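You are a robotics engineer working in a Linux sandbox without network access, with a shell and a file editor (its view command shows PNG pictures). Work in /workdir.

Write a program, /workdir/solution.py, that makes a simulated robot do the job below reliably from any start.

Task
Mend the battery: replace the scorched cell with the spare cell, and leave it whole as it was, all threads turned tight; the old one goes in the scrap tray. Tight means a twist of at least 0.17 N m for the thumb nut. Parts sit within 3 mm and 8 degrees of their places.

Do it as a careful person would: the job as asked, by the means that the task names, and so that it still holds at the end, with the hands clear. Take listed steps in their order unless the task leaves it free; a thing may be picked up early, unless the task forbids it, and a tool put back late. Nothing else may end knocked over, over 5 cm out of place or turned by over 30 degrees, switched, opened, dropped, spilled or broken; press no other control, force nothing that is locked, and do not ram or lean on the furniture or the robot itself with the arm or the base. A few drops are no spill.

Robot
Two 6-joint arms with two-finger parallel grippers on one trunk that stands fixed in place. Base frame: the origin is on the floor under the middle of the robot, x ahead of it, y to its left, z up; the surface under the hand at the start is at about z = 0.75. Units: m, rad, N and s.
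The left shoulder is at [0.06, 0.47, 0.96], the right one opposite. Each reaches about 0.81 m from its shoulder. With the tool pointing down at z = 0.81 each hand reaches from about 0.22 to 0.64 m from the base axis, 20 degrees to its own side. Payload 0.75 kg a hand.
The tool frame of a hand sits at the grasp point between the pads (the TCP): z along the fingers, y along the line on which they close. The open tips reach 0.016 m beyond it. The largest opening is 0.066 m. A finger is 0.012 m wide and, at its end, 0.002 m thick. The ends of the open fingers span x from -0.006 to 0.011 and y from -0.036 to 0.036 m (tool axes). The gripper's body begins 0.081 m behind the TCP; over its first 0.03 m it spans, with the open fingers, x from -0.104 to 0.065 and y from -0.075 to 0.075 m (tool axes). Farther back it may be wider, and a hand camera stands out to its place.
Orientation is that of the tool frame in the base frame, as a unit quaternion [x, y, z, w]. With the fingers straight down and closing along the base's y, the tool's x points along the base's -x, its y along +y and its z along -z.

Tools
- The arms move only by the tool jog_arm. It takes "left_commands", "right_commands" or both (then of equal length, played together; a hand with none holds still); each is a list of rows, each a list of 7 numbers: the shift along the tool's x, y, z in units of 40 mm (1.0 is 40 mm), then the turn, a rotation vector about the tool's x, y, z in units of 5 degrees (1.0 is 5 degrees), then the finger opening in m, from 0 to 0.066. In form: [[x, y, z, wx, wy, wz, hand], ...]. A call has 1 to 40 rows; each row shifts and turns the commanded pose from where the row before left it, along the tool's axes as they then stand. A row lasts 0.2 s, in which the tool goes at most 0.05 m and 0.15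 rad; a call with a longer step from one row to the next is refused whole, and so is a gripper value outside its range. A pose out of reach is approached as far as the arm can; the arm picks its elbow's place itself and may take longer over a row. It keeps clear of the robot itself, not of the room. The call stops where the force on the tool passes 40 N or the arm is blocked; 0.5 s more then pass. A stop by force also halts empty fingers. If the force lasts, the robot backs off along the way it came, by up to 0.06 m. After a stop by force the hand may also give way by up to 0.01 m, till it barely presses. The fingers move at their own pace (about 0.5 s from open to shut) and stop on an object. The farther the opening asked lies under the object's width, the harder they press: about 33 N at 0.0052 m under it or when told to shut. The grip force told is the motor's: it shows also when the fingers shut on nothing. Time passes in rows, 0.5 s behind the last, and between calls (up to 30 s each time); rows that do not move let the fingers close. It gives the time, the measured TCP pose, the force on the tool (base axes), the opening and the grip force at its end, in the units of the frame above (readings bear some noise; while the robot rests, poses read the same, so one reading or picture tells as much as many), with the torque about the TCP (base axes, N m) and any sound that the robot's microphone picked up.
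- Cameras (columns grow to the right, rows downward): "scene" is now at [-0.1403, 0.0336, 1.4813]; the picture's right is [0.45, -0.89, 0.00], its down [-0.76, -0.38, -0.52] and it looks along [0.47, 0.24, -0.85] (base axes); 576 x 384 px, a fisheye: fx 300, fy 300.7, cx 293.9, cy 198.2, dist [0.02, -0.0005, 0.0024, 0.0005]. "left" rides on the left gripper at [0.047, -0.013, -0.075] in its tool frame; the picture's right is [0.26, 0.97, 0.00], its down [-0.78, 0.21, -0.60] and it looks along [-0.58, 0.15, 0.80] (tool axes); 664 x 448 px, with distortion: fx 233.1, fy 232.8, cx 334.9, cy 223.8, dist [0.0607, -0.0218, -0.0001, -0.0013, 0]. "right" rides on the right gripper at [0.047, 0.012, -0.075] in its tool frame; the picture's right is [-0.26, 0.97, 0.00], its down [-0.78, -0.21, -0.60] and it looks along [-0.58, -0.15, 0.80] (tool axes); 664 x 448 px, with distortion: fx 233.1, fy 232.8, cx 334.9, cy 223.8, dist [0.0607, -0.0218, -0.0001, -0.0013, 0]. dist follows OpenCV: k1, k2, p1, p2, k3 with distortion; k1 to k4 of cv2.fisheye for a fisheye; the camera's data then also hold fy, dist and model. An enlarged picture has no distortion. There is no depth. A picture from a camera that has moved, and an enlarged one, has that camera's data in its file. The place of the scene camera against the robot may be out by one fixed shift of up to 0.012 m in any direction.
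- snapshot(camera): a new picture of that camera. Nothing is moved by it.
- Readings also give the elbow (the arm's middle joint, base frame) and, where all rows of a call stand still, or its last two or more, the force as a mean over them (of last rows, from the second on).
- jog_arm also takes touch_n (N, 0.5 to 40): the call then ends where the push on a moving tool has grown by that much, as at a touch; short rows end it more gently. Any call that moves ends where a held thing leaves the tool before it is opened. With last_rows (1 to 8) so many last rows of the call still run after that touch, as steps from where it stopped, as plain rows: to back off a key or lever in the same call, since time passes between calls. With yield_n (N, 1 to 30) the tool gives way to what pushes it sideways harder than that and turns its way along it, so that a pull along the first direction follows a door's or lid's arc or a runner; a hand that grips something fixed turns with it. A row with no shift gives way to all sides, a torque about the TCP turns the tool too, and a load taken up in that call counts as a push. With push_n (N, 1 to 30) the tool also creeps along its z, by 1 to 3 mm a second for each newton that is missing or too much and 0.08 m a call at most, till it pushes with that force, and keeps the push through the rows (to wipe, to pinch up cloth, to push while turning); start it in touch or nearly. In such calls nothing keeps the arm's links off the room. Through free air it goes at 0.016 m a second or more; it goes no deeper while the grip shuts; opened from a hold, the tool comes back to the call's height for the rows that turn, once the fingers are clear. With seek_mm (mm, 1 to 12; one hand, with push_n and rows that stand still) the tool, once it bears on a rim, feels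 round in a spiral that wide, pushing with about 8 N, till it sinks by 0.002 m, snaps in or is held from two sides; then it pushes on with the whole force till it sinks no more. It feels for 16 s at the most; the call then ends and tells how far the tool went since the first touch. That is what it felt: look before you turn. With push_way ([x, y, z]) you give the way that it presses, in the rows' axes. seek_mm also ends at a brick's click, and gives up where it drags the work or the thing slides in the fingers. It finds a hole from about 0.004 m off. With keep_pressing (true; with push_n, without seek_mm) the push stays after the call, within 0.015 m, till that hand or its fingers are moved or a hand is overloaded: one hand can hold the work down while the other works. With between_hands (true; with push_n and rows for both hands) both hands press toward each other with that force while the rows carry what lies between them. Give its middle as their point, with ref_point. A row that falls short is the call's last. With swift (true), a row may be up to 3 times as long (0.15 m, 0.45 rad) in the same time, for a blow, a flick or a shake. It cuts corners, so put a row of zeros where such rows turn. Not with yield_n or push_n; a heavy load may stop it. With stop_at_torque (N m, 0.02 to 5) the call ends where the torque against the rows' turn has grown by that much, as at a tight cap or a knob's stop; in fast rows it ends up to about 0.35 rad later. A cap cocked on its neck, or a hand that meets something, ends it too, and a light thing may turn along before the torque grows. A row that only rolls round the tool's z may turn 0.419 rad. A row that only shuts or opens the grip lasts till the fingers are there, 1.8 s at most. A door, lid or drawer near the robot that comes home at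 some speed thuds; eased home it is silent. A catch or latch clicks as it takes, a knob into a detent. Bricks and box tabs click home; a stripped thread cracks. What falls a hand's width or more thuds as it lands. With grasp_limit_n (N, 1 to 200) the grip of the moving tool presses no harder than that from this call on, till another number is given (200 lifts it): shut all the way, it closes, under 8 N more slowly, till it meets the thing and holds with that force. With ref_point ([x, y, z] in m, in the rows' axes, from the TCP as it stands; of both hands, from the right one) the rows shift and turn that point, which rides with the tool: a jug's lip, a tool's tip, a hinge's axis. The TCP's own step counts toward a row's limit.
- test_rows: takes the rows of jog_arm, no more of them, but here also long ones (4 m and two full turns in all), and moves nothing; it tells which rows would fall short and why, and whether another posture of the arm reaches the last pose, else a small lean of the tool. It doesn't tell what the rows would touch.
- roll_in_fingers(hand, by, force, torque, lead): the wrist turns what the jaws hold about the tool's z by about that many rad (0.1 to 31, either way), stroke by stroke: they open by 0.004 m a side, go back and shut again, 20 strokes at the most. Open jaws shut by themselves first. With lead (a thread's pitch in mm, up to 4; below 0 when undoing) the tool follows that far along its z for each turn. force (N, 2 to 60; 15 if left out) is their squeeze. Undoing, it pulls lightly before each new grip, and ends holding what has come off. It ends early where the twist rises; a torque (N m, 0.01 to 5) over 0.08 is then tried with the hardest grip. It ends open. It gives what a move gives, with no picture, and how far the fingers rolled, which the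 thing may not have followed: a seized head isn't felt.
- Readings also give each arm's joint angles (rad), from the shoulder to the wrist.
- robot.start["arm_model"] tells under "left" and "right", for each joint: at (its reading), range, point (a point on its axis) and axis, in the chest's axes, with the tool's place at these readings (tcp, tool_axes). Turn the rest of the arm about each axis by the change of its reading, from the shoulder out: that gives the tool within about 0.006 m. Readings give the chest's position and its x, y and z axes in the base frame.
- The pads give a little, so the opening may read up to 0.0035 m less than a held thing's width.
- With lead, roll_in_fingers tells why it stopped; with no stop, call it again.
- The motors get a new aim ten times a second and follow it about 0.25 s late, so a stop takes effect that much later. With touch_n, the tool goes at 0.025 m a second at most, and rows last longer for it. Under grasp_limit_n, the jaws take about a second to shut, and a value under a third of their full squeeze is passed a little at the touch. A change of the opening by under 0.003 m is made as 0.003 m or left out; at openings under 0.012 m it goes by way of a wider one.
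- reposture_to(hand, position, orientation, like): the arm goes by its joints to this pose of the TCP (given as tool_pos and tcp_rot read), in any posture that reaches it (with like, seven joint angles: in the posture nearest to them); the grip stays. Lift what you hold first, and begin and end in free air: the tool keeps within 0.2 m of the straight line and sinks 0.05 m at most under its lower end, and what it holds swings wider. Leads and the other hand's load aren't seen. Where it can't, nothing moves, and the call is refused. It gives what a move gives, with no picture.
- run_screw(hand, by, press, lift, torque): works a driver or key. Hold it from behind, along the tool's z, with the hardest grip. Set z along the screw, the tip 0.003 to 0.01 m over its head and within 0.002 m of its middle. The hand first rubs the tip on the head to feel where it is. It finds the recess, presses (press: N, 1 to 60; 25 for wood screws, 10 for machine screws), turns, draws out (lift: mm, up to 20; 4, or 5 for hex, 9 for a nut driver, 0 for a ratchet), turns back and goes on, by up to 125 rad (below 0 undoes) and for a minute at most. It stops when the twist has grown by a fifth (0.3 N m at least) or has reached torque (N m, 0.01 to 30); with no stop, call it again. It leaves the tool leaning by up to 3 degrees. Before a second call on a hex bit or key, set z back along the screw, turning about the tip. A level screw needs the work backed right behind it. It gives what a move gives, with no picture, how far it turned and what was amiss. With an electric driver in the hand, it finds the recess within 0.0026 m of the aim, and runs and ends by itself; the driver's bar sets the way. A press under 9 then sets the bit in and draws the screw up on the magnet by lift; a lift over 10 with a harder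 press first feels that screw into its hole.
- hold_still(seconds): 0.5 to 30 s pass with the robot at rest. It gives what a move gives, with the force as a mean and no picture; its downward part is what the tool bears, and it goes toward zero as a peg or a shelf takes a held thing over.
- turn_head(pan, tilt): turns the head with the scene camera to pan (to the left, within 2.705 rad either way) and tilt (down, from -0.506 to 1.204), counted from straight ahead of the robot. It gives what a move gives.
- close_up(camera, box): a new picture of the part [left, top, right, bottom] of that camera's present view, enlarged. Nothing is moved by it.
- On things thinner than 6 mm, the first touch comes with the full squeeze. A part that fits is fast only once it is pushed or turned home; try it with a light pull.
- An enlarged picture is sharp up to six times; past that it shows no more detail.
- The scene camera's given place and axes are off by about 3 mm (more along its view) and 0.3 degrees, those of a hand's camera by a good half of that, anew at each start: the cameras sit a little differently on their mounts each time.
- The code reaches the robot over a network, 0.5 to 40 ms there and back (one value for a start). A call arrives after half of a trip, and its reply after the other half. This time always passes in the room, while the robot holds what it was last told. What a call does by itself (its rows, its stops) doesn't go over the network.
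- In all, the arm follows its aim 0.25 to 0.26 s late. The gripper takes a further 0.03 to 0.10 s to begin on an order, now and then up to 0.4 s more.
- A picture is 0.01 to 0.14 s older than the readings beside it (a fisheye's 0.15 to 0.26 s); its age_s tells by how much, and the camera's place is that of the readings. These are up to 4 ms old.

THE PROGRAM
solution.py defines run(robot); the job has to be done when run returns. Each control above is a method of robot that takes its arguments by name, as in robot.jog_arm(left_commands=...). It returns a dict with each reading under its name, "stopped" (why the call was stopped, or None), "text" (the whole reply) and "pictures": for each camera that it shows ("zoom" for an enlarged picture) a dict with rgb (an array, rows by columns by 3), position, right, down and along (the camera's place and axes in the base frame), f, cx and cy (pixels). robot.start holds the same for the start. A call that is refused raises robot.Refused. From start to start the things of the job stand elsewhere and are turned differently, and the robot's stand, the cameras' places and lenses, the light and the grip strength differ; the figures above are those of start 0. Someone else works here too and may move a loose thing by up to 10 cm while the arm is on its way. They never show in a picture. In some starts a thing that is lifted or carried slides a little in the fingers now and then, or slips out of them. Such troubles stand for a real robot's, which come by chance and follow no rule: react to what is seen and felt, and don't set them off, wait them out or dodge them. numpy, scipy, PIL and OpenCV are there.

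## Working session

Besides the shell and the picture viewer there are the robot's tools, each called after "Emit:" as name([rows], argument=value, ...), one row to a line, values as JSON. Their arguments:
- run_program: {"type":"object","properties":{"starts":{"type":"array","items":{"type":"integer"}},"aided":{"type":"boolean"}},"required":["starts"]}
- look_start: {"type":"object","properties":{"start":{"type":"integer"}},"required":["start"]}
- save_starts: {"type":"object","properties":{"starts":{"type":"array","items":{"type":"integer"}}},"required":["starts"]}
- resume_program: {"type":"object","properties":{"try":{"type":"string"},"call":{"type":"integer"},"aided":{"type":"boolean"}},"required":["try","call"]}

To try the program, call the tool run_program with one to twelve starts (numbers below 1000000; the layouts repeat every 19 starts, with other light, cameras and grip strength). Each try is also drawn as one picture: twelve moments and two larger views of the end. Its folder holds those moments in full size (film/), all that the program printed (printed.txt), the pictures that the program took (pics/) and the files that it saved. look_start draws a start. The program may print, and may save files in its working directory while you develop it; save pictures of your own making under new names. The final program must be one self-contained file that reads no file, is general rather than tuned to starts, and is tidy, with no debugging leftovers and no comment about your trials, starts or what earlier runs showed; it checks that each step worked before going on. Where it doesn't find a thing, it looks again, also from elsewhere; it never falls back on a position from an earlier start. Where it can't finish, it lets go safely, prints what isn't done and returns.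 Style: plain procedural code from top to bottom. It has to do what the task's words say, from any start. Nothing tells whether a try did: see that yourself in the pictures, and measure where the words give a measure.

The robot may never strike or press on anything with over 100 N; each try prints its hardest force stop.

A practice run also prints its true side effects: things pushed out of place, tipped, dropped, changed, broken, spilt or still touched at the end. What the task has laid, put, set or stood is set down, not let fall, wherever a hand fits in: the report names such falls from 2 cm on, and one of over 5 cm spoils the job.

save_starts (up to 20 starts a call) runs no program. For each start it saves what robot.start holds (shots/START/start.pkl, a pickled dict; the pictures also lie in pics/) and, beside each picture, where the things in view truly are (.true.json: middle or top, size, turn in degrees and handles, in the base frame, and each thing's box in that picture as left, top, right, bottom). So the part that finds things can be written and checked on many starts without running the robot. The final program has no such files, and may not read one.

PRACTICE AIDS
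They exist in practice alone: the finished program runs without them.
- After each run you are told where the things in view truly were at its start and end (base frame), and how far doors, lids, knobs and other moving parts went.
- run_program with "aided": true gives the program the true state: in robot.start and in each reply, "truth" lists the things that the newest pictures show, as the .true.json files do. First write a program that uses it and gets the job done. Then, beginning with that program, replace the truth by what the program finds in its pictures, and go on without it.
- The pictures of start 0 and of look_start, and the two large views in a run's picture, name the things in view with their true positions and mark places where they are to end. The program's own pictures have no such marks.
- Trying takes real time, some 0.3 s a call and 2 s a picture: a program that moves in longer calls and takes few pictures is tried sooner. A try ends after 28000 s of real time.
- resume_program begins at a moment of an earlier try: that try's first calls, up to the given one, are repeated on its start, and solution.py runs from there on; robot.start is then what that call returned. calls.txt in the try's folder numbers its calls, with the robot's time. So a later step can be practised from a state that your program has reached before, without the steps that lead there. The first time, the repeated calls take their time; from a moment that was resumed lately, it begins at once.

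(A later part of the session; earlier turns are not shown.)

```bash
cd /workdir && cat src/g_survey.py src/h_plan.py
```

```text
# ---------------------------------------------------------------- finding the things

# The colour by which each kind of thing is sought, the height at which it shows, and its area there (mm2).
SIGNS = {"mat": ("teal", MAT_TOP, (15000, 80000)), "holder": ("blue", 0.81, (2500, 30000)),
         "tray": ("red", 0.77, (5000, 20000)), "lid": ("blue", 0.765, (3000, 14000)),
         "nut": ("black", 0.765, None), "cell": (None, 0.762, (150, 2500))}


def ground(p, skip=()):
    """The point under or over p on which a thing would come to rest."""
    names = [name for name in things() if name not in skip and family(name)[-1] not in SIDES]
    return A([p[0], p[1], max(TABLE_TOP, 2 - cast(names, A([p[0], p[1], 2]), A([-UP]))[0][0])])


def supports(view, X, height):
    """The points on which a thing may rest if the picture shows it at X, so high over them."""
    eye = camera_pose(view)[:3, 3]

    def under(level):
        return eye + (X - eye) * (level + height - eye[2]) / (X - eye)[2] - height * UP

    tops = [(ground(under(level))[2], level) for level in np.arange(TABLE_TOP, 0.86, 0.003)]
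    return [under(top) for top in sorted({round(top, 3) for top, level in tops if abs(top - level) < 0.008})]


def resting(p, direction=0.0, height=0.0, lean=0.0):
    return pose(p + height * MM * UP, about_z(direction) @ about_y(lean))


def standing(p, lean=0.0):
    return resting(p, 0, CELL_LENGTH / 2, lean)


def lying(p, direction):
    return resting(p, direction, CELL_RADIUS, np.pi / 2)


def guesses(name, view, middle, direction):
    """The poses in which a thing might make a patch with this middle and direction."""
    kind = WORLD[name]["kind"]
    both = (direction, direction + np.pi)
    if kind == "cell":
        return ([standing(p, lean) for p in supports(view, middle, 0.028) for lean in (0, np.pi)]
                + [lying(p, way) for p in supports(view, middle, 0.009) for way in both])
    if kind == "nut":
        return [resting(p + 0.008 * about_z(way)[:, 0]) for p in supports(view, middle, 0.009) for way in YAWS[::6]]
    if kind == "mat":
        return [pose(middle, about_z(way + np.pi / 2)) for way in both]
    if kind == "tray":
        return [resting(ground(middle), direction)]
    # The pack and its lid face about the way that they faced before, at first the robot.
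    before = heading(WORLD[name].get("last", pose())[:3, 0])
    facing = max(A(both) + np.pi / 2, key=lambda way: np.cos(way - before))
    return [resting(p, facing) for p in (supports(view, middle, 0.01) if kind == "lid" else [ground(middle)])]


def detail(view, name, X):
    """The picture, enlarged round X if the thing that is sought there is small."""
    return close_up(view["node"], X, 0.07) if WORLD[name]["kind"] in SMALL else view


def inside_another(name):
    middle = at(name)[:3, 3] + 0.006 * UP
    return WORLD[name]["kind"] in SMALL and distance(A([middle]), [name, "room for the lid"])[0] < 0.003


def search(view, name):
    """Tries the patches in a picture that might be the thing. Tells whether one is."""
    colour, height, areas = SIGNS[WORLD[name]["kind"]]
    colour = colour or WORLD[name]["shape"][0]["colour"]
    found = patches(view, colour, height, areas) if areas else []
    if colour in ("black", "brown"):
        found += dark_spots(view, height)
    if "last" in WORLD[name]:
        found.sort(key=lambda patch: np.linalg.norm(patch[0][:2] - WORLD[name]["last"][:2, 3]))
    for middle, direction in found[:8]:
        poses = guesses(name, view, middle, direction)
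        if poses and best_guess(detail(view, name, middle), name, poses) > 30 and not inside_another(name):
            return True
        place(name, NOWHERE)
    return False


def overview():
    for side in SIDES:
        park(side)
    picture("scene")
    return close_up("scene", carry(at("mat"), [0, 0.11, 0]), 0.37)


def look_over(side, x, y):
    """Looks down from high over a point of the mat, if that hand gets there."""
    point = carry(at("mat"), [x, y, 0.2])
    T = min((tool(point, yaw, tilt) for yaw in YAWS for tilt in (0, -30 * DEG)), key=lambda T: strain(side, T))
    if crowding(side, T, OPEN) == np.inf:
        return False
    park(OTHER[side])
    travel(side, T)
    return shown(look(side, {}, reaches=FAR)["mat"])


def outlooks():
    """Pictures of the work place, each from another side."""
    yield overview()
    for side in SIDES:
        for x, y in ((-0.05, 0), (0.1, 0), (-0.05, 0.25), (0.1, 0.25)):
            if not load(side) and look_over(side, x, y):
                yield NOW[side + " view"]


def lose(name):
    if at(name)[2, 3] < 2:
        WORLD[name]["last"] = at(name)
    WORLD[name]["on"] = None
    place(name, NOWHERE)


def in_its_seat(view, name):
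    """Whether a thing that has a seat in the pack is there."""
    if WORLD[name]["seat"] is None:
        return False
    view = detail(view, name, (at("holder") @ WORLD[name]["seat"])[:3, 3])
    fit([view], riders("holder"), {"holder": ON_A_SURFACE}, NEAR)
    WORLD[name]["on"] = "holder"
    T = at("holder") @ WORLD[name]["seat"]
    if not best_guess(view, name, [T, above(T, 0.005)], NEAR):
        lose(name)
    return bool(WORLD[name]["on"])


def find(name, first_view):
    lose(name)
    if not any(in_its_seat(view, name) or search(view, name) for view in chain([first_view], outlooks())):
        raise RuntimeError(f"the {name} was not found")


def map_free_space(view):
    """Notes for each point of the plan how far the bare mat or the bare table reaches round it."""
    rgb, X = from_above(view, MAT_TOP)
    out = (np.abs(carry(inv(at("mat")), X))[..., :2] - MAT[0]["half"][:2]).max(-1)
    mat = (colour_maps(np.maximum(rgb, 0))[..., COLOURS.index("teal")] > 0.5) & (out < 0)
    shade = rgb / np.median(rgb[(out > 0.01) & (out < 0.04)], 0)
    table = (np.ptp(shade, axis=-1) < 0.12) & (np.abs(shade.mean(-1) - 1) < 0.25) & (out > 0) & (out < 0.2)
    NOW["free"] = PLAN_STEP * sum(cv2.distanceTransform(np.uint8(bare), cv2.DIST_L2, 5) for bare in (mat, table))


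def stays(view, name):
    """Whether the scene camera shows a thing about where the model has it. If not quite, the model follows."""
    was = at(name)
    if was[2, 3] > 2:
        return False
    WORLD[name]["last"] = was
    there = best_guess(detail(view, name, was[:3, 3]), name, [was], NEAR)
    if there and np.abs(carry(at(name), outline(name)) - carry(was, outline(name))).max() < 0.005:
        place(name, was)
    return there


def survey():
    """Checks that the loose things are where they were, and searches for those that are not."""
    view = overview()
    lost = [name for name in things() if not WORLD[name]["on"] and not stays(view, name)]
    for name in lost:
        WORLD[name]["fallen"] = WORLD[name]["kind"] in WIDTH
        find(name, view)
    if "holder" in lost:
        NOW["home"] = at("holder")
    map_free_space(view)


def add(name, kind, shape, on=None, seat=None):
    WORLD[name] = dict(kind=kind, shape=shape, on=on, seat=seat, T=at(on) @ seat if on else NOWHERE,
                       fallen=False, failed=[])


def in_pack(y, z, lean=0.0):
    return pose(A([0, y, z]) * MM, about_y(lean))


def in_slot(k):
    """A cell in a slot, from the red post on; plus and minus point up by turns, as the labels say."""
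    return in_pack(SLOTS[k], SLOT_FLOOR + CELL_LENGTH / 2, np.pi * (k % 2))


def begin(robot):
    """Takes both hands up and aside, out of the scene camera's way."""
    NOW.update(robot.start, robot=robot, setbacks=0)
    WORLD["platform"] = dict(T=pose(), solid=PLATFORM)
    for side in SIDES:
        WORLD[side] = dict(T=reading(side))
        ARMS[side] = dict(aim=reading(side), gap=OPEN, mount=None, seen={},
                          offsets=np.zeros(6), error=np.zeros(6), bias=np.zeros(6))
    for side in SIDES:
        high = pose([*at(side)[:2, 3], parked(side)[2, 3]], at(side)[:3, :3])
        move(side, drawn_in(side, high), parked(side))


def find_all():
    add("mat", "mat", MAT)
    for pan in (0.0, 0.5, -0.5):
        note(NOW["robot"].turn_head(pan=pan, tilt=0.95))
        WORLD.pop("scene", None)
        if search(picture("scene"), "mat"):
            break
    else:
        raise RuntimeError("the mat was not found")
    view = overview()
    fit([view], ["mat"], {"mat": ON_A_SURFACE, "scene": SCENE_SPREAD})
    WORLD["surroundings"] = dict(T=at("mat"), solid=SURROUNDINGS)
    add("holder", "holder", HOLDER)
    for k, name in enumerate(CELLS):
        add(name, "cell", cell_shape(), "holder", in_slot(k))
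    add("board", "lid", BOARD, "holder", in_pack(0, POST_TOP))
    add("cover", "cover", COVER, "board", in_pack(0, 2))
    for name, y in NUTS.items():
        add(name, "nut", NUT, "holder", in_pack(y, COVER_TOP))
    add("tray", "tray", TRAY)
    add("spare cell", "cell", cell_shape())
    for name in ("holder", "tray", "spare cell"):
        find(name, view)
    map_free_space(view)
    NOW["home"] = at("holder")
    for side, y in (("left", 0.12), ("right", -0.03)):
        if not any(look_over(side, x, y) for x in (-0.05, -0.1, 0.0)):
            raise RuntimeError(f"the {side} hand's camera does not find the mat")


# ---------------------------------------------------------------- planning how to move a thing

# Width of each kind of thing where it is held, and the opening with which the fingers go round it.
WIDTH = {"nut": 0.0245, "lid": 0.0254, "cell": 0.018}
OPENING = {"nut": 0.04, "lid": 0.042, "cell": 0.033}
PAD = (2.5, 0, 12)
LINE_OF_SIGHT = (-0.455, 0.89)  # x and z from a hand's camera to its pads; a cell held that way hides its own foot
NUT_TILTS = np.array([0, -15, -20, -25, -30, -35]) * DEG


def nut_hand(T, yaw, tilt):
    return tool(carry(T, [0, 0, 9.5 * MM]), yaw, tilt, PAD if tilt else (0, 0, 11))


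def turning_room(name, T):
    """The side, the lean of its hand and the range of yaws with which a nut at T is best turned."""
    options = []
    for side in SIDES:
        yaws = heading(T[:3, 3] - SHOULDER[side]) + np.arange(-162, 163, 6) * DEG
        for tilt in NUT_TILTS:
            free = [crowding(side, nut_hand(T, yaw, tilt), OPENING["nut"], [name]) < np.inf for yaw in yaws]
            steps = np.diff(np.r_[0, free, 0])
            for first, end in zip(np.flatnonzero(steps > 0), np.flatnonzero(steps < 0)):
                options.append((yaws[end - 1] - yaws[first] + 2 * tilt, side, tilt, yaws[first], yaws[end - 1]))
    if not options or max(options)[0] < -20 * DEG:
        raise Mishap(f"no hand has room to turn the {name}")
    return max(options)[1:]


def hands(name, T, in_the_pack):
    """The poses of a hand that holds a thing at T, each with a label for how the thing then sits in it."""
    kind, axis = WORLD[name]["kind"], T[:3, 2]
    if kind == "nut":
        return [(tilt, nut_hand(T, yaw, tilt)) for tilt in NUT_TILTS for yaw in YAWS]
    if kind == "lid":
        return [((yaw, tilt), T @ tool(A([0, 0, 17.5 * MM]), yaw * DEG, tilt * DEG, PAD))
                for yaw in (0, 180) for tilt in (-30, -20, -10, 0, 10, 20)]
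    found = []
    for tilt in (np.arange(-30, 31, 10) if in_the_pack else np.arange(-80, 51, 10)) * DEG:
        for yaw in YAWS if abs(axis[2]) > 0.7 else heading(axis) + A([0, np.pi]):
            x, _, z = axis @ tool(T[:3, 3], yaw, tilt)[:3, :3]
            point = T[:3, 3] - np.clip(8 * z, -1, 1) * 0.016 * axis
            if abs(A([x, z]) @ LINE_OF_SIGHT) < np.cos(15 * DEG):
                found.append((round(np.arctan2(x, z) / (10 * DEG)) % 36, tool(point, yaw, tilt, PAD)))
    return found


def ways(name, T, in_the_pack, wanted=None):
    """For each side and hold of a thing at T, the easiest pose of the hand that has room, and its cost."""
    if in_the_pack and WORLD[name]["kind"] == "nut":
        side, tilt, _, high = turning_room(name, T)
        return {(side, tilt): (0, nut_hand(T, high, tilt))} if wanted is None or (side, tilt) in wanted else {}
    options = [(strain(side, H), (side, hold), H) for hold, H in hands(name, T, in_the_pack) for side in SIDES
               if wanted is None or (side, hold) in wanted]
    found = {}
    for cost, way, H in sorted(options, key=lambda option: option[0]):
        best = found.get(way, [np.inf])[0]
        if cost + 0.4 < best:
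            cost += crowding(way[0], H, OPENING[WORLD[name]["kind"]], riders(name))
            if cost < best:
                found[way] = (cost, H)
    return found


def spots(name, rest, count):
    """Free places for a thing that rests as rest(point) says: the roomiest in each 3 cm square, and their costs."""
    X, size, block = outline(name), 60, 15
    R = rest(np.zeros(3))[:3, :3]
    foot = WORLD[name]["shape"][0]["points"] @ R.T
    kernel = np.zeros((2 * size + 1,) * 2, np.uint8)
    cv2.fillConvexPoly(kernel, cv2.convexHull(np.int32(np.round(foot[:, 1::-1] / PLAN_STEP) + size)), 1)
    clear = cv2.erode(NOW["free"], kernel)
    found = []
    for i in range(0, clear.shape[0], block):
        for j in range(0, clear.shape[1], block):
            part = clear[i:i + block, j:j + block]
            if part.max() > 0.006:
                p = ground(PLAN[i:i + block, j:j + block].reshape(-1, 2)[part.argmax()], set(things()) - {"mat"})
                T = rest(p)
                gap = min(part.max(), room(carry(above(T, 0.03), X), riders(name)),
                          distance(carry(T, X), riders(name) + ["mat"]).min())
                far = np.linalg.norm(T[:2, 3] - at(name)[:2, 3])
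                if gap > 0.005:
                    found.append(("mat", T, 0.015 / gap + 4 * far + (p[2] < MAT_TOP - MM)))
    return sorted(found, key=lambda spot: spot[2])[:count]


def aside(name, laid_too=False):
    """Places to put a thing down for a while. A cell stands there, on either end, or may also be laid."""
    if WORLD[name]["kind"] != "cell":
        return spots(name, lambda p: resting(p, heading(at(name)[:3, 0])), 80)
    found = spots(name, standing, 60) + spots(name, lambda p: standing(p, np.pi), 60)
    for direction in YAWS[::3] if laid_too else []:
        found += spots(name, lambda p: lying(p, direction), 20)
    return found


def cheapest(name, stops, wanted=None):
    """For each way to hold a thing, the easiest of the stops: the cost, the hand's pose there and the stop."""
    best = {}
    for base, T, extra in stops:
        for way, (cost, H) in ways(name, T, base == "holder", wanted).items():
            if cost + extra < best.get(way, [np.inf])[0]:
                best[way] = (cost + extra, H, base, T)
    return best


def plan(name, goals):
    """The next leg on the easiest route to one of the goals (each what it rests on, a pose and a cost).

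    Gives the side and hold, the hand's pose on the thing, what that is to rest on, its pose seen from there,
    and whether that is a goal."""
    on = WORLD[name]["on"]
    here = {WORLD[name]["way"]: (0, at(on))} if on in SIDES else ways(name, at(name), on == "holder")
    stops = goals
    for relays in range(3):
        legs = cheapest(name, stops, here)
        if legs:
            break
        onward = cheapest(name, stops)
        stops = [(base, T, extra + min(costs)) for base, T, extra in aside(name, relays > 0)
                 if (costs := [cost + onward[way][0] for way, (cost, _) in ways(name, T, False, onward).items()])]
    else:
        raise Mishap(f"no hand has a way to move the {name}")
    way = min(legs, key=lambda way: here[way][0] + legs[way][0] + WORLD[name]["failed"].count(way))
    _, H, base, T = legs[way]
    hold = inv(at(name)) @ here[way][1]
    if WORLD[name]["kind"] != "lid":
        T = T @ pose(R=about_z(heading((inv(T) @ H @ inv(hold))[:3, 0])))
    return way, hold, base, inv(at(base)) @ T, not relays
```

```bash
cd /workdir && cat src/i_handle.py src/j_nuts.py src/k_job.py
```

```text
# ---------------------------------------------------------------- taking and setting down

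# For each kind of thing and its seat in the pack: how deep it goes in, how closely it is aimed,
# and how far beside and above the seat it may seem to be once it is down.
FITS = {"nut": A([1.1, 0.8, 1.6, 1.5]) * MM, "lid": A([STUD_TOP - POST_TOP, 1, 6, 3]) * MM,
        "cell": A([SLOT_TOP - SLOT_FLOOR, 0.6, 6, 6]) * MM}


def check(side, name, reaches=NEAR, zoom=(), free=None):
    """Measures a thing and the hand anew by the hand's camera, and makes sure that the thing is there."""
    tally = look(side, {name: free or spread(name)}, zoom, reaches)
    if not shown(np.sum([tally[other] for other in riders(name)], 0)):
        if WORLD[name]["on"] == "holder" and NOW["setbacks"] > 1:
            lose(name)
        raise Mishap(f"the {name} is not where it was thought to be")
    return tally


def check_all(side, name, reaches):
    """Checks a thing, and that none of the loose things in view has been moved."""
    tally = check(side, name, reaches)
    for other in things():
        found, sought = np.sum([tally[rider] for rider in riders(other)], 0)
        if not WORLD[other]["on"] and in_view(other, sought) and found < 0.3 * sought and NOW["setbacks"] < 3:
            raise Mishap(f"the {other} has been moved")


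def feet(name):
    """The points of a thing that have to meet their places."""
    if WORLD[name]["kind"] == "lid":
        return carry(at(name), A([[0, y, 8] for y in POSTS]) * MM)
    lower = -round(at(name)[2, 2]) * 26 if WORLD[name]["kind"] == "cell" else 0
    return carry(at(name), [[0, 0, lower * MM]])


def reach(side, name, hold):
    """Brings the open fingers round a thing; hold is the hand's pose on it."""
    gap, over = OPENING[WORLD[name]["kind"]], above(at(name) @ hold, 0.04)
    park(OTHER[side])
    ARMS[side]["gap"] = OPEN if crowding(side, over, OPEN, riders(name)) < np.inf else gap
    travel(side, over)
    check_all(side, name, FAR)
    ARMS[side]["gap"] = gap
    for _ in range(3):
        move(side, above(at(name) @ hold, 0.035))
        check(side, name)
        if np.linalg.norm(between(at(side), at(name) @ hold)[:2]) < 0.003:
            break
    if room(carry(above(at(name) @ hold, 0.003), np.r_[BODY_SKIN, fingers(gap)]), riders(name)) < 0.5 * MM:
        raise Mishap(f"the {side} hand has no room round the {name}")
    move(side, above(at(name) @ hold, 0.03), at(name) @ hold, pace=0.008)
    check(side, name, CLOSE, [at(name)[:3, 3]])
    settle(side, at(name) @ hold)
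    rest(side)


def holding(side, name):
    return ARMS[side]["gap"] == 0 and -0.004 < NOW[side + "_finger_gap"] - WIDTH[WORLD[name]["kind"]] < 0.002


def grasp(side, name):
    grip(side, 0)
    if not holding(side, name):
        raise Mishap(f"the {side} hand did not get hold of the {name}")


def check_held(side, name, reaches=NEAR, zoom=()):
    if not holding(side, name):
        raise Mishap(f"the {name} slipped out")
    check(side, name, reaches, zoom, STILL_IN_HAND if reaches == CLOSE else IN_HAND)


def lift(way, name):
    WORLD[name].update(on=way[0], way=way, fallen=False)
    middle = (inv(at(way[0])) @ at(name))[1, 3]
    place(name, nudge(at(name), np.r_[-middle * at(way[0])[:3, 1], 0, 0, 0]))
    move(way[0], above(at(way[0]), 0.04), pace=0.008, touching=True)
    check_held(way[0], name, zoom=feet(name))


def set_down(side, name, base, seat):
    """Lowers a held thing till it rests; seat is its pose there, seen from the base."""
    def hand(height):
        return above(at(base) @ seat, height) @ inv(at(name)) @ at(side)

    def beside():
        return np.linalg.norm((carry(at(base) @ seat @ inv(at(name)), feet(name)) - feet(name))[:, :2], axis=1).max()

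    def height():
        return (at(name) - at(base) @ seat)[2, 3]

    kind = WORLD[name]["kind"]
    depth, aim, slack, low = FITS[kind] if base == "holder" else (0, 3 * MM, 8 * MM, 9 * MM)
    # A stud draws a nut to its middle only if that comes down on it gently.
    levels = [0] if depth and kind == "nut" else np.arange(depth - 0.005, 0.003, -0.01)
    travel(side, hand(depth + 0.02))
    check_all(side, name, NEAR)
    check_held(side, name, zoom=feet(name))
    for _ in range(12):
        for _ in range(3):
            for _ in range(5):
                move(side, hand(depth + 0.004), pace=0.01)
                if beside() < aim and height() > depth + 0.0015:
                    break
            check_held(side, name, CLOSE, feet(name))
            if beside() < 1.3 * aim:
                break
        for level in [*levels, -0.002]:
            move(side, hand(level), pace=0.004, touching=True)
            if height() > level + 0.004:
                break
        rest(side, 0.002)
        check_held(side, name, CLOSE, feet(name))
        if depth and kind == "cell" and abs(height() - depth) < 0.005:
            # It stands on the slot's rim, which tells its distance better than a picture does.
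            ray = feet(name)[0] - camera_pose(NOW[side + " view"])[:3, 3]
            place(name, nudge(at(name), np.r_[ray * (depth - height()) / ray[2], 0, 0, 0]))
        if height() < low and beside() < slack or depth and kind == "nut" and not comes_off(side, name):
            return
        move(side, above(at(side), depth + 0.007 - height()), pace=0.008, touching=True)
    raise Mishap(f"the {name} does not go down into its place")


def release(side, name):
    """Lets go of a thing and makes sure that it stays."""
    seat = inv(at("holder")) @ at(name)
    grip(side, OPENING[WORLD[name]["kind"]])
    move(side, above(at(side), 0.04), pace=0.01)
    check(side, name, FAR if spread(name) == LYING else NEAR, [at(name)[:3, 3]])
    if WORLD[name]["on"]:
        risen = (at(name) - at("holder") @ seat)[2, 3]
        place(name, at("holder") @ seat)
        if risen > 2.5 * MM:
            raise Mishap(f"the {name} is not down in its place")


def bring(name, goals):
    """Takes a thing to one of its goals, from hand to hand by way of the mat where it must.

    It rests there in the end, and the hand that still holds it is given."""
    for _ in range(5):
        way, hold, base, seat, last = plan(name, goals())
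        side = way[0]
        WORLD[name]["failed"].append(way)
        if WORLD[name]["on"] != side:
            reach(side, name, hold)
            grasp(side, name)
            lift(way, name)
        set_down(side, name, base, seat)
        WORLD[name]["failed"].pop()
        WORLD[name]["on"] = base if base == "holder" else None
        place(name, at(base) @ seat)
        if last:
            return side
        release(side, name)
    raise Mishap(f"the {name} did not get to its place")


# ---------------------------------------------------------------- turning the nuts

THREAD, PITCH = 5.1 * MM, 1 * MM
TIGHT = 0.3  # N m as the wrist reads it: the 0.17 asked for, the wrist's own friction, and a margin
NOTCH, FIRM_NOTCHES = 5 * DEG, 7  # that reading is rough, so the hand goes on till its fingers slip round the nut
ON_THE_STUD = [3, 3, 3, 2, 2, 0.01]
DANGLING = [3, 3, 3, 1, 1, 1]


def sweep(side, name, tilt, first, last, step=0.41, **options):
    """Takes the hand round the nut from one yaw to another. Tells whether it got there."""
    if not tilt:
        return roll(side, last - first, step, **options)
    yaws = np.linspace(first, last, int(abs(last - first) / min(step, 0.12)) + 2)[1:]
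    holds = ARMS[side]["gap"] == 0
    # Going round in a cone tends to walk the pack away, so the hand leans back to where the nut belongs.
    back = (NOW["home"] @ inv(at("holder")) @ at(name) - at(name))[:2, 3]
    down = 1.5 * MM * (last < first)  # a loose nut must stay on its stud to take the thread
    T = nudge(at(name), holds * np.r_[np.clip(0.15 * back, -1.5 * MM, 1.5 * MM), -down, 0, 0, 0])
    return move(side, *[nut_hand(T, yaw, tilt) for yaw in yaws], touching=holds, **options)


def on_its_stud(name, height):
    return at("holder") @ in_pack(NUTS[name], COVER_TOP + height / MM)


def off_its_seat(name):
    """How far a nut is beside its stud's axis, and how high over the cover."""
    x, y, z = carry(inv(on_its_stud(name, 0)), at(name)[:3, 3])
    return np.hypot(x, y), z


def take_anew(side, name, tilt, first, last):
    """Lets go of the nut, goes back round it and grips it again."""
    grip(side, OPENING["nut"])
    sweep(side, name, tilt, first, last)
    check(side, name, CLOSE, [at(name)[:3, 3]])
    place(name, on_its_stud(name, off_its_seat(name)[1]))
    T = nut_hand(at(name), last, tilt)
    if tilt or np.any(np.abs(between(at(side), T)) > np.repeat([1.5 * MM, 3 * DEG], 3)):
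        settle(side, T, across=1)
        rest(side)
    grasp(side, name)


def comes_off(side, name):
    """Draws lightly at the held nut. Tells whether it leaves the stud, rather than take the pack along."""
    start, pack = at(side), at("holder")
    WORLD[name]["on"] = side
    move(side, above(start, 0.008), pace=0.004, touching=True)
    best_guess(dict(picture(side), close=True), "holder", [pack, at(side) @ inv(start) @ pack], NEAR, DANGLING)
    off = off_its_seat(name)[1] > THREAD + 2.5 * MM
    place("holder", pack)
    if not off:
        move(side, start, touching=True)
        WORLD[name]["on"] = "holder"
    return off


def unscrew(name):
    """Turns a nut off its thread and lifts it."""
    side, tilt, low, high = turning_room(name, at(name))
    rise = (high - low) / (2 * np.pi) * PITCH
    reach(side, name, inv(at(name)) @ nut_hand(at(name), low, tilt))
    grasp(side, name)
    for risen in np.arange(off_its_seat(name)[1] + rise, 2 * THREAD, rise):
        sweep(side, name, tilt, low, high)
        place(name, on_its_stud(name, min(off_its_seat(name)[1] + rise, THREAD)))
        if tilt or risen > THREAD - PITCH:
            check(side, name, NEAR, [at(name)[:3, 3]], ON_THE_STUD)
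            if (risen > THREAD + 0.4 * PITCH or off_its_seat(name)[0] > 1.5 * MM) and comes_off(side, name):
                return lift((side, tilt), name)
            place(name, on_its_stud(name, min(off_its_seat(name)[1], THREAD)))
        take_anew(side, name, tilt, high, low)
    raise Mishap(f"the {name} does not come off")


def twist(side, tilt):
    """The torque with which the hand tightens."""
    return -(NOW[side + "_wrist_torque"] @ reading(side)[:3, 2]) / np.cos(tilt)


def yaw_of(side, near):
    """The hand's yaw, within half a turn of near."""
    return near + heading(about_z(-near) @ np.cross(at(side)[:3, 1], UP))


def tighten(side, name):
    """Turns a nut that the hand holds on its stud down and tight."""
    _, tilt, low, high = turning_room(name, at(name))
    yaw, firm = yaw_of(side, (low + high) / 2), 0
    if np.linalg.norm(between(at(side), nut_hand(at(name), yaw, tilt))[3:]) > 6 * DEG and comes_off(side, name):
        lift((side, tilt), name)
        raise Mishap(f"the {name} has swung in the fingers")
    for _ in range(int(2 * THREAD / PITCH * 2 * np.pi / (high - low))):
        height, fall = off_its_seat(name)[1], (yaw - low) / (2 * np.pi) * PITCH
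        step = 0.41 if height - fall > 1.2 * PITCH else 0.14
        free = sweep(side, name, tilt, yaw, low, step, stop_at_torque=0.13)
        yaw = low if free else yaw_of(side, (low + high) / 2)
        place(name, on_its_stud(name, max(height - fall, 0)))
        while not free and yaw > low and firm < FIRM_NOTCHES:
            sweep(side, name, tilt, yaw, yaw - NOTCH)
            yaw -= NOTCH
            if firm or twist(side, tilt) > TIGHT:
                firm += 1
        if firm == FIRM_NOTCHES:
            break
        if height > THREAD - 0.5 * PITCH:
            check(side, name, NEAR, [at(name)[:3, 3]], ON_THE_STUD)
            beside, height = off_its_seat(name)
            if max(beside, height - THREAD) > 1.3 * MM and comes_off(side, name):
                lift((side, tilt), name)
                raise Mishap(f"the {name} did not take the thread")
            place(name, on_its_stud(name, min(height, THREAD)))
        take_anew(side, name, tilt, yaw, high)
        yaw = high
    place(name, on_its_stud(name, 0))
    release(side, name)
    if firm < FIRM_NOTCHES:
        raise Mishap(f"the {name} did not get tight")


# ---------------------------------------------------------------- the job

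def put_aside(name):
    if WORLD[name]["on"] or WORLD[name]["fallen"]:
        release(bring(name, lambda: aside(name)), name)


def keep_room_for_the_lid():
    seat = plan("board", aside("board"))[3]
    WORLD["room for the lid"] = dict(T=at("mat") @ seat, solid=[prism("any", 25, 105, 0, 10)])


def take_off(nut):
    if WORLD[nut]["on"] == "holder":
        unscrew(nut)
    put_aside(nut)


def take_off_the_lid():
    WORLD.pop("room for the lid", None)
    put_aside("board")


def greenness(view, name):
    """How green the side of a cell in the pack is that faces the camera."""
    middle = at(name)[:3, 3]
    facing = heading(camera_pose(view)[:3, 3] - middle)
    X = [middle + about_z(facing + a) @ [CELL_RADIUS * MM, 0, z * MM] for a in (-0.5, 0, 0.5) for z in range(4, 22, 2)]
    rgb = cv2.remap(view["rgb"], np.float32([project(view, A(X))]), None, cv2.INTER_LINEAR)[0]
    return np.median((rgb[:, 1] - rgb[:, 0]) / (rgb.sum(1) + 30))


def find_scorched():
    """Names the cell that is not green like the others."""
    for view in outlooks():
        view = close_up(view["node"], at("holder")[:3, 3] + 0.05 * UP, 0.11)
        (least, name), (next_least, _) = sorted((greenness(view, name), name) for name in CELLS)[:2]
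        if next_least > 0.08 and least < 0.3 * next_least:
            WORLD["scorched cell"] = dict(WORLD.pop(name), shape=cell_shape(scorched=True))
            WORLD["spare cell"]["seat"] = WORLD["scorched cell"]["seat"]
            return
    raise RuntimeError("no cell looks scorched")


def in_the_tray():
    return [("tray", lying(carry(at("tray"), [x, 0, 0.004]), heading(at("tray")[:3, 0]) + way * DEG), 10 * abs(x))
            for x in (-0.015, 0, 0.015) for way in (-25, 0, 25, 155, 180, 205)]


def scrap_the_old_cell():
    name = "scorched cell"
    if WORLD[name]["on"] or np.any(np.abs(carry(inv(at("tray")), at(name)[:3, 3])) > [0.055, 0.035, 0.022]):
        release(bring(name, in_the_tray), name)
    del WORLD[name]


def put_in(name):
    release(bring(name, lambda: [("holder", at("holder") @ WORLD[name]["seat"], 0)]), name)


def put_on(nut):
    if WORLD[nut]["on"] == "holder":
        side, tilt, _, high = turning_room(nut, at(nut))
        reach(side, nut, inv(at(nut)) @ nut_hand(at(nut), high, tilt))
        grasp(side, nut)
    else:
        put_aside(nut)
        side = bring(nut, lambda: [("holder", on_its_stud(nut, THREAD), 0)])
    tighten(side, nut)


def take_hands_clear():
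    for side in SIDES:
        for name in load(side):
            put_aside(name)
        park(side)


STEPS = [("find a place for the lid", keep_room_for_the_lid, [])]
STEPS += [(f"take off the {nut}", take_off, [nut]) for nut in NUTS]
STEPS += [("take off the lid", take_off_the_lid, []), ("find the scorched cell", find_scorched, []),
          ("lay the scorched cell in the tray", scrap_the_old_cell, []), ("put in the spare cell", put_in, ["spare cell"]),
          ("put the lid on", put_in, ["board"])]
STEPS += [(f"put on and tighten the {nut}", put_on, [nut]) for nut in reversed(NUTS)]


def find_in_hand(side, name):
    """Measures a thing anew that may have slid or swung in the fingers."""
    was, pads = at(name), at(side) @ pose(A(PAD) * MM)
    poses = [pads @ pose(R=about_y(swing * DEG)) @ inv(pads) @ was @ pose([0, 0, slide * MM])
             for swing in range(-36, 37, 12) for slide in (-8, 0, 8)]
    if not best_guess(dict(picture(side), close=True), name, poses):
        place(name, was)


def recover():
    """Opens the hands that carry nothing, and looks where the things are now."""
    for side in SIDES:
        for name in load(side):
            if holding(side, name):
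                find_in_hand(side, name)
            else:
                lose(name)
        if ARMS[side]["gap"] == 0 and not load(side):
            grip(side, min(NOW[side + "_finger_gap"] + 0.015, OPEN))
    survey()


def persist(step, arguments):
    """Does a step, and after a mishap takes it up again from where the things are then."""
    for setbacks in range(6):
        NOW["setbacks"] = setbacks
        try:
            if setbacks:
                recover()
            return step(*arguments)
        except Mishap as mishap:
            print(f"Trouble: {mishap}.")
    raise RuntimeError("it went wrong too often")


def run(robot):
    to_do = list(STEPS)
    try:
        begin(robot)
        find_all()
        while to_do:
            persist(*to_do[0][1:])
            to_do.pop(0)
    except (RuntimeError, Mishap, robot.Refused) as reason:
        print(f"Gave up, as {reason}. Not done: {'; '.join(step[0] for step in to_do)}.")
    try:
        persist(take_hands_clear, [])
    except (RuntimeError, robot.Refused) as reason:
        print(f"The hands are not clear, as {reason}.")
```

```bash
cd /workdir && cat dev/sol_job.py dev/dbg.py dev/build.py dev/sum.py /tmp/sq.sh /tmp/dry1.sh; cat dev/sol_trouble.py; cat dev/modes.json
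```

```text
import sys; sys.path.insert(0,'/workdir/dev')
from dbg import *
def job(robot):
    S['max_recover']=8
    core.run(robot)
def run(robot): guarded(job,robot)
"""Development wrapper: logging, overlays, truth comparison, checkpoints."""
import os, sys, pickle, time, traceback
import numpy as np, cv2
sys.path.insert(0,'/workdir/dev')
import build, types
core=types.ModuleType('core'); SRC=build.build()
open('core_used.py','w').write(SRC) if 'runs' in os.getcwd() else None
exec(compile(SRC,'core_used.py','exec'),core.__dict__)
globals().update({k:v for k,v in core.__dict__.items() if not k.startswith('__')})
np.set_printoptions(precision=1,suppress=True,linewidth=220)
U=np.repeat([MM,DEG],3)
S=dict(calls=0,pic=0,depth=0,truth={},out=None,t0=time.time())
def log(*a):
    if S['out'] is None: S['out']=open('out.txt','a')
    print('%4d %6.1f'%(S['calls'],NOW.get('time',0))+'  '*S['depth'],*a,file=S['out'],flush=True)
class Spy:
    def __init__(s,r): s.r=r; s.start=r.start; s.Refused=r.Refused
    def __getattr__(s,n):
        f=getattr(s.r,n)
        def g(**k):
            r=f(**k); S['calls']+=1
            for t in r.get('truth') or []: S['truth'][t['name']+('' if t['name'] not in('thumb nut','lithium cell') else str(round(t['centre'][1],2)))]=t
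            if r.get('truth'): S['last_truth']=r['truth']
            if 'seek_mm' in k: log('SEEK',r['text'][:420].replace('\n',' / '))
            if r.get('stopped'): log('STOPPED',n,r['stopped'])
            snd=[l for l in r['text'].split('\n') if 'sound' in l.lower() or 'heard' in l.lower()]
            if snd: log('SOUND',snd)
            return r
        return g
def overlay(view,scale=1):
    im=cv2.resize(np.clip(view['rgb'],0,255).astype(np.uint8),None,fx=scale,fy=scale,interpolation=cv2.INTER_CUBIC)
    if 'lines' not in view: return im
    l=view['lines']; u=l['u']+(l['miss']*l['grain'])[:,None]*l['n']
    for p,f,m in zip(u,l['found'],l['miss']):
        c=(0,255,0) if f and abs(m)<2 else (255,160,0) if f else (255,0,255)
        cv2.circle(im,tuple(np.round(((p+0.5)*scale-0.5)*16).astype(int).tolist()),12,c,-1,cv2.LINE_AA,4)
    return im
def poses(): return {k:dict({j:x for j,x in v.items() if j not in('shape','T')},T=v['T'].copy(),on=v.get('on'),kind=v.get('kind'),col=v['shape'][0]['colour'] if v.get('shape') else None) for k,v in WORLD.items()}
def keep(views,tag=''):
    os.makedirs('ov',exist_ok=True); n=S['pic']; S['pic']+=1
    for i,v in enumerate(views):
        cv2.imwrite('ov/%03d_%d.jpg'%(n,i),overlay(v)[...,::-1],[cv2.IMWRITE_JPEG_QUALITY,88])
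    vs=[dict({k:x for k,x in v.items() if k not in('lines','free')},rgb=cv2.imencode('.png',np.clip(v['rgb']+0.5,0,255).astype(np.uint8))[1]) for v in views]
    pickle.dump(dict(views=vs,world=poses(),before=S.get('before'),tag=tag,now={k:v for k,v in NOW.items() if k.startswith(('left_','right_'))},truth=S.get('last_truth')),open('ov/%03d.pkl'%n,'wb'))
    return n
def wrap(name,before=None,after=None):
    f=getattr(core,name)
    def g(*a,**k):
        ctx=before(*a,**k) if before else None
        S['depth']+=1
        try: r=f(*a,**k)
        finally: S['depth']-=1
        if after: after(r,ctx,*a,**k)
        return r
    setattr(core,name,g); globals()[name]=g
def desc(T):
    z=T[:3,2]; return '(%.1f %.1f %.1f | z-axis az %.0f pol %.1f, x az %.1f)'%(*(T[:3,3]/MM),heading(z)/DEG,np.arccos(np.clip(z[2],-1,1))/DEG,heading(T[:3,0])/DEG)
def hdesc(side,T):
    return '(%.1f %.1f %.1f yaw %.0f lean %.0f q %s)'%(*(T[:3,3]/MM),heading(np.cross(T[:3,1],UP))/DEG,np.arcsin(np.clip(T[2,0],-1,1))/DEG,np.round(joints_for(side,T)/DEG).astype(int))
def short(n): return n.replace('nut on the ','N').replace(' post','').replace(' cell','')
def fit_after(r,ctx,views,*a,**k):
    S['views']=views
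    if len(a)>2 and len(a[2])>1: S.setdefault('tried',[]).append(np.sum(list(r.values()),0))
wrap('fit',None,fit_after)
def look_before(side,*a,**k):
    S['before']=poses(); return S['before']
def rel(W,n): return inv(W[W[n]['on']]['T'])@W[n]['T'] if W[n]['on'] else W[n]['T']
def look_after(r,ctx,side,free=None,*a,**k):
    n=keep(S['views'],side); W=poses()
    D={m:between(rel(ctx,m),rel(W,m))/U for m in things()}
    ch=' '.join('%s%s'%(short(m),np.round(d,1)) for m,d in D.items() if np.abs(d).max()>0.5)
    log('look#%d'%n,side,'d',np.round(between(ctx[side]['T'],at(side))/U,1),ch,'|',' '.join('%s %d/%d'%(short(m),*c) for m,c in r.items() if c[1]>3))
wrap('look',look_before,look_after)
def bg_after(r,ctx,view,name,*a,**k):
    views=[view]
    c=core.fit(views,riders(name),{name:[1e-3]*6},(3,)) if r else {}
    log('guess#%d'%keep(views,name),name,bool(r),desc(at(name)),' '.join('%s %d/%d'%(short(m),*x) for m,x in c.items()),'TRIED',*['%d/%d'%tuple(x) for x in ctx])
def bg_before(*a,**k): S['tried']=[]; return S['tried']
wrap('best_guess',bg_before,bg_after)
def state(side):
    return 'F %s Tz %.2f gap %.1f'%(A(NOW[side+'_contact_force']),A(NOW[side+'_wrist_torque'])@reading(side)[:3,2],NOW[side+'_finger_gap']/MM)
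wrap('move',None,lambda r,c,side,*g,**k: log('move',side,len(g),'miss',between(g[-1],at(side))/U,state(side),k or ''))
wrap('travel',lambda side,g:log('travel',side,hdesc(side,g)))
wrap('grip',None,lambda r,c,side,gap: log('grip',side,gap,state(side)))
wrap('plan',lambda *a:time.process_time(),lambda r,c,name,goals: log('PLAN',name,len(goals),r[0][0],'from',hdesc(r[0][0],at(name)@r[1]),'to',r[2],hdesc(r[0][0],at(r[2])@r[3]@r[1]),r[4],'cpu %.1f'%(time.process_time()-c)))
def checkpoint(tag):
    st=dict(world=poses(),kinds={k:(v.get('kind'),v['shape'][0]['colour'] if v.get('shape') else None) for k,v in WORLD.items()},arms=ARMS,calls=S['calls'],
            now={k:v for k,v in NOW.items() if k not in('robot','pictures','text','truth')})
    pickle.dump(st,open('cp_%s.pkl'%tag,'wb')); log('CHECKPOINT',tag,'calls',S['calls'])
def restore(path,robot=None):
    st=pickle.load(open(path,'rb')); ARMS.update(st['arms']); NOW.update(st['now']); S['calls']=st['calls']
    set_world(st['world'],st['kinds'])
    if robot: NOW['robot']=robot; note(robot.start)
def set_world(W,kinds=None):
    WORLD.clear()
    for k,v in W.items():
        WORLD[k]=dict(v); kind,col=kinds[k] if kinds else (v['kind'],v['col']) if 'kind' in v else ({'board':'lid'}.get(k,'nut' if 'nut' in k else 'cell' if 'cell' in k else k if k in('mat','holder','cover','tray') else None),'green')
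        if kind: WORLD[k].update(kind=kind,shape=core.cell_shape(col in('black','brown')) if kind=='cell' else getattr(core,{'lid':'BOARD'}.get(kind,kind.upper())))
        if k=='surroundings': WORLD[k]['solid']=core.SURROUNDINGS
        if kind: WORLD[k].setdefault('failed',[]); WORLD[k].setdefault('fallen',False)
        if kind and S.get('seats',True):
            WORLD[k]['seat']=core.in_pack(0,POST_TOP) if k=='board' else core.in_pack(NUTS[k],COVER_TOP) if k in NUTS else core.in_slot(2) if k=='scorched cell' or k=='spare cell' and CELLS[2] not in W else core.in_slot(CELLS.index(k)) if k in CELLS else None
    WORLD['platform']=dict(T=pose(),solid=core.PLATFORM); NOW.setdefault('setbacks',0)
def load_views(path):
    d=pickle.load(open(path,'rb'))
    for v in d['views']:
        v.setdefault('close',d['tag'] in SIDES); v['rgb']=cv2.imdecode(v['rgb'],1).astype(np.float32)
        if v['node']!='scene': v['free']=beside_fingers(v,d['now'][v['node']+'_finger_gap'])
    return d
def guarded(f,robot):
    try: f(Spy(robot))
    except BaseException as e:
        log(traceback.format_exc()); print('EXC',repr(e)[:300])
    log('END real %.0f cpu %.0f'%(time.time()-S['t0'],time.process_time()))

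def residuals(views,acc):
    """mean outward miss in mm per owner, piece, edge class"""
    first={}; n=0
    for name in things(): first[name]=n; n+=len(WORLD[name]['shape'])
    for v in views:
        l=v['lines']; eye=camera_pose(v)[:3,3]
        for i in np.flatnonzero(l['found']):
            name=l['owner'][i]; k=l['own'][i]-first[name]; pc=WORLD[name]['shape'][k]; p=l['local'][i]; R=at(name)[:3,:3]
            X=carry(at(name),p); sc=np.linalg.norm(project(v,X+1e-4*l['across'][i])-project(v,X))/1e-4
            ac=l['across'][i]@R; d=p-pc['middle']; sg=np.sign(ac@d)
            m=-sg*l['miss'][i]*l['grain'][i]/sc/MM
            cls='s' if abs((l['along'][i]@R)[2])>0.5 else 't' if d[2]>0 else 'b'
            if pc['r']<pc['half'][:2].max()-1e-6 and cls!='s': j=np.argmax(np.abs(d[:2])-pc['half'][:2]); cls+='xy'[j]+('+' if d[j]>0 else '-')
            acc.setdefault((WORLD[name]['kind'],k,cls,COLOURS[l['before'][i] if sg>0 else l['after'][i]]+'/'+COLOURS[l['after'][i] if sg>0 else l['before'][i]]),[]).append((m,sg*ac[2],sc*MM))
def show_residuals(acc,kinds=None,least=8):
    for k in sorted(acc):
        a=A(acc[k])
        if len(a)>=least and (not kinds or k[0] in kinds): print(*k,'n',len(a),'out %.2f iqr %.2f zshare %.2f px/mm %.1f'%(np.median(a[:,0]),np.subtract(*np.percentile(a[:,0],[75,25])),a[:,1].mean(),a[:,2].mean()))
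wrap('sweep',None,lambda r,c,side,name,tilt,a,b,*x,**k: log('sweep %.0f %.0f -> %.0f'%(tilt/DEG,a/DEG,b/DEG),'miss',between(core.nut_hand(at(name),b,tilt),at(side))/U,state(side),'h %.1f'%(core.off_its_seat(name)[1]/MM),'pack',desc(at('holder')),k or ''))
wrap('turning_room',None,lambda r,c,name,T: log('ROOM',name,r[0],A(r[1:])/DEG))
for _n in ('reach','lift','set_down','release','unscrew','tighten','comes_off'): wrap(_n,lambda *a,_n=_n,**k: log(_n.upper(),*[x for x in a if isinstance(x,str)]))
def _persist(f):
    def g(step,args):
        log('STEP',step.__name__,*args); r=f(step,args); checkpoint(step.__name__+''.join('_'+short(a) for a in args)); return r
    return g
core.persist=_persist(core.persist)
core.print=lambda *a:(log('PRINT',*a),print(*a))
wrap('recover',lambda:log('RECOVER'))
def resume(robot,path,first):
    restore(path,None); NOW['robot']=robot
    for h in SIDES: ARMS[h].setdefault('offsets',np.zeros(6)); ARMS[h].setdefault('seen',{})
    NOW.setdefault('home',at('holder')); note(robot.start)
    core.begin=lambda r:None; core.find_all=lambda:None
    core.STEPS[:]=core.STEPS[first:]
def _count_recover():
    S['recovers']=S.get('recovers',0)+1
    if S['recovers']>S.get('max_recover',99): raise SystemExit('too many recoveries')
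wrap('recover',_count_recover)
wrap('find_all',None,lambda r,c: checkpoint('found'))
import glob
def build():
    return ''.join(open(f).read() for f in sorted(glob.glob('/workdir/src/*.py'))).rstrip()+'\n'
if __name__=='__main__':
    open('/workdir/dev/core.py','w').write(build())
import sys,glob,re,os
# one line a run: troubles, landings, time
for r in sorted(glob.glob('/workdir/runs/%s_*'%sys.argv[1]),key=lambda r:int(r.split('start')[-1].split('_')[0])):
    L=open(r+'/out.txt').read().split('\n'); n=int(r.split('start')[-1].split('_')[0])
    out=[]; cur=None
    for l in L:
        m=re.search(r'SET_DOWN (\w+) (.*) (holder|mat|tray)',l)
        if m: cur=[m.group(2).replace('nut on the ','N').replace(' post','').replace(' cell',''),m.group(3),0]; out.append(cur)
        if cur and "'pace': 0.008, 'touching': True" in l and re.match(r'.{11}   move',l): cur[2]+=1
        if 'LIFT' in l or 'RELEASE' in l or 'TIGHTEN' in l: cur=None
    F=max((abs(float(x)) for l in L for m in re.findall(r' F \[([^\]]*)\]',l) for x in m.split()),default=0)
    print(n,'L%d'%(n%19),' '.join('%s>%s%s'%(a,b[0],'*%d'%c if c else '') for a,b,c in out if c or a=='spare'),'Fmax %.0f'%F)
#!/bin/bash
# sq.sh RUN PATTERN BEFORE AFTER
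grep -m1 -B$3 -A$4 -- "$2" /workdir/runs/$1/out.txt | sed 's/ F \[/F[/; s/{.pace.: /p/; s/.touching.: True}/T/; s/  */ /g; s/| z-axis az [-0-9]* //; s/TRIED.*//; s/{.stop_at_torque.*//; s/{.touching.*//' | cut -c1-${5:-170}
#!/bin/bash
cd /workdir; echo "$1: $(python dev/dry.py runs/$1/cp_found.pkl PLAN,PRINT 2>&1 | awk '/PLAN/{ if($4=="scorched"||$4=="spare") printf "%s-%s ", $4,$7; next} {print}' | tail -3 | tr '\n' ' ')"
import sys; sys.path.insert(0,'/workdir/dev')
from dbg import *
import json
N=int(os.getcwd().split('start')[-1].split('_')[0]); RUN=int(os.getcwd().split('/')[-1][:3]); rng=np.random.default_rng(N+1000*RUN)
MODE=json.load(open('/workdir/dev/modes.json'))[str(N)]
D=dict(arm=None,dropped=set(),step=0)
_play,_lift,_persist=core.play,core.lift,core.persist
def lift(way,name):
    kind=WORLD[name]['kind']; D['arm']=None
    if kind in MODE['kinds'] and D['step'] not in D['dropped']:
        in_pack=np.linalg.norm((at(name)-at('holder'))[:2,3])<0.1 and at(name)[2,3]>0.793 
        if rng.random()<MODE.get('p',1): D['arm']=('lift' if in_pack and rng.random()<0.6 else 'carry',name)
    D['in_lift']=True
    try: return _lift(way,name)
    finally: D['in_lift']=False
def play(side,rows,**k):
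    a=D['arm']
    if a and a[1] in load(side) and len(rows)>=4 and (a[0]=='lift')==bool(D.get('in_lift')):
        n=len(rows)-int(rng.random()<0.5) if a[0]=='lift' else int(rng.integers(1,len(rows)+1))
        _play(side,rows[:n],**k); log('DROP',a,n,'of',len(rows),desc(at(a[1])))
        D['arm']=None; D['dropped'].add(D['step'])
        ARMS[side]['gap']=WIDTH[WORLD[a[1]]['kind']]+0.008; _play(side,[]); ARMS[side]['gap']=0; _play(side,[np.zeros(6)]*3)
        ARMS[side]['aim']=reading(side); NOW['stopped']='dropped'
        raise Mishap('dropped')
    return _play(side,rows,**k)
def persist(step,args):
    D['step']+=1; return _persist(step,args)
core.play,core.lift,core.persist=play,lift,persist
def on_and_off(nut):
    side=core.bring(nut,lambda:[('holder',core.on_its_stud(nut,THREAD),0)])
    core.lift((side,core.turning_room(nut,at(nut))[1]),nut); core.put_aside(nut)
def again(nut):
    if WORLD[nut]['on']=='holder' or D['step'] in D['dropped']: core.take_off(nut)
    else: on_and_off(nut)
def job(robot):
    S['max_recover']=14
    if MODE.get('loop'):
        nut=list(NUTS)[MODE['loop']-1]
        core.STEPS[:]=[core.STEPS[0],('off',core.take_off,[nut])]+[('again',again,[nut])]*7
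    core.run(robot)
def run(robot): guarded(job,robot)
{"76": {"kinds": ["nut"], "loop": 1}, "77": {"kinds": ["nut"], "loop": 2}, "79": {"kinds": ["nut"], "loop": 1}, "80": {"kinds": ["nut"], "loop": 2}, "87": {"kinds": ["nut"], "loop": 1}, "90": {"kinds": ["nut"], "loop": 2}, "95": {"kinds": ["cell", "lid"]}, "96": {"kinds": ["cell", "lid"]}, "98": {"kinds": ["cell", "lid"]}, "103": {"kinds": ["cell", "lid"]}, "106": {"kinds": ["cell", "lid"]}, "109": {"kinds": ["cell", "lid"]}}
```

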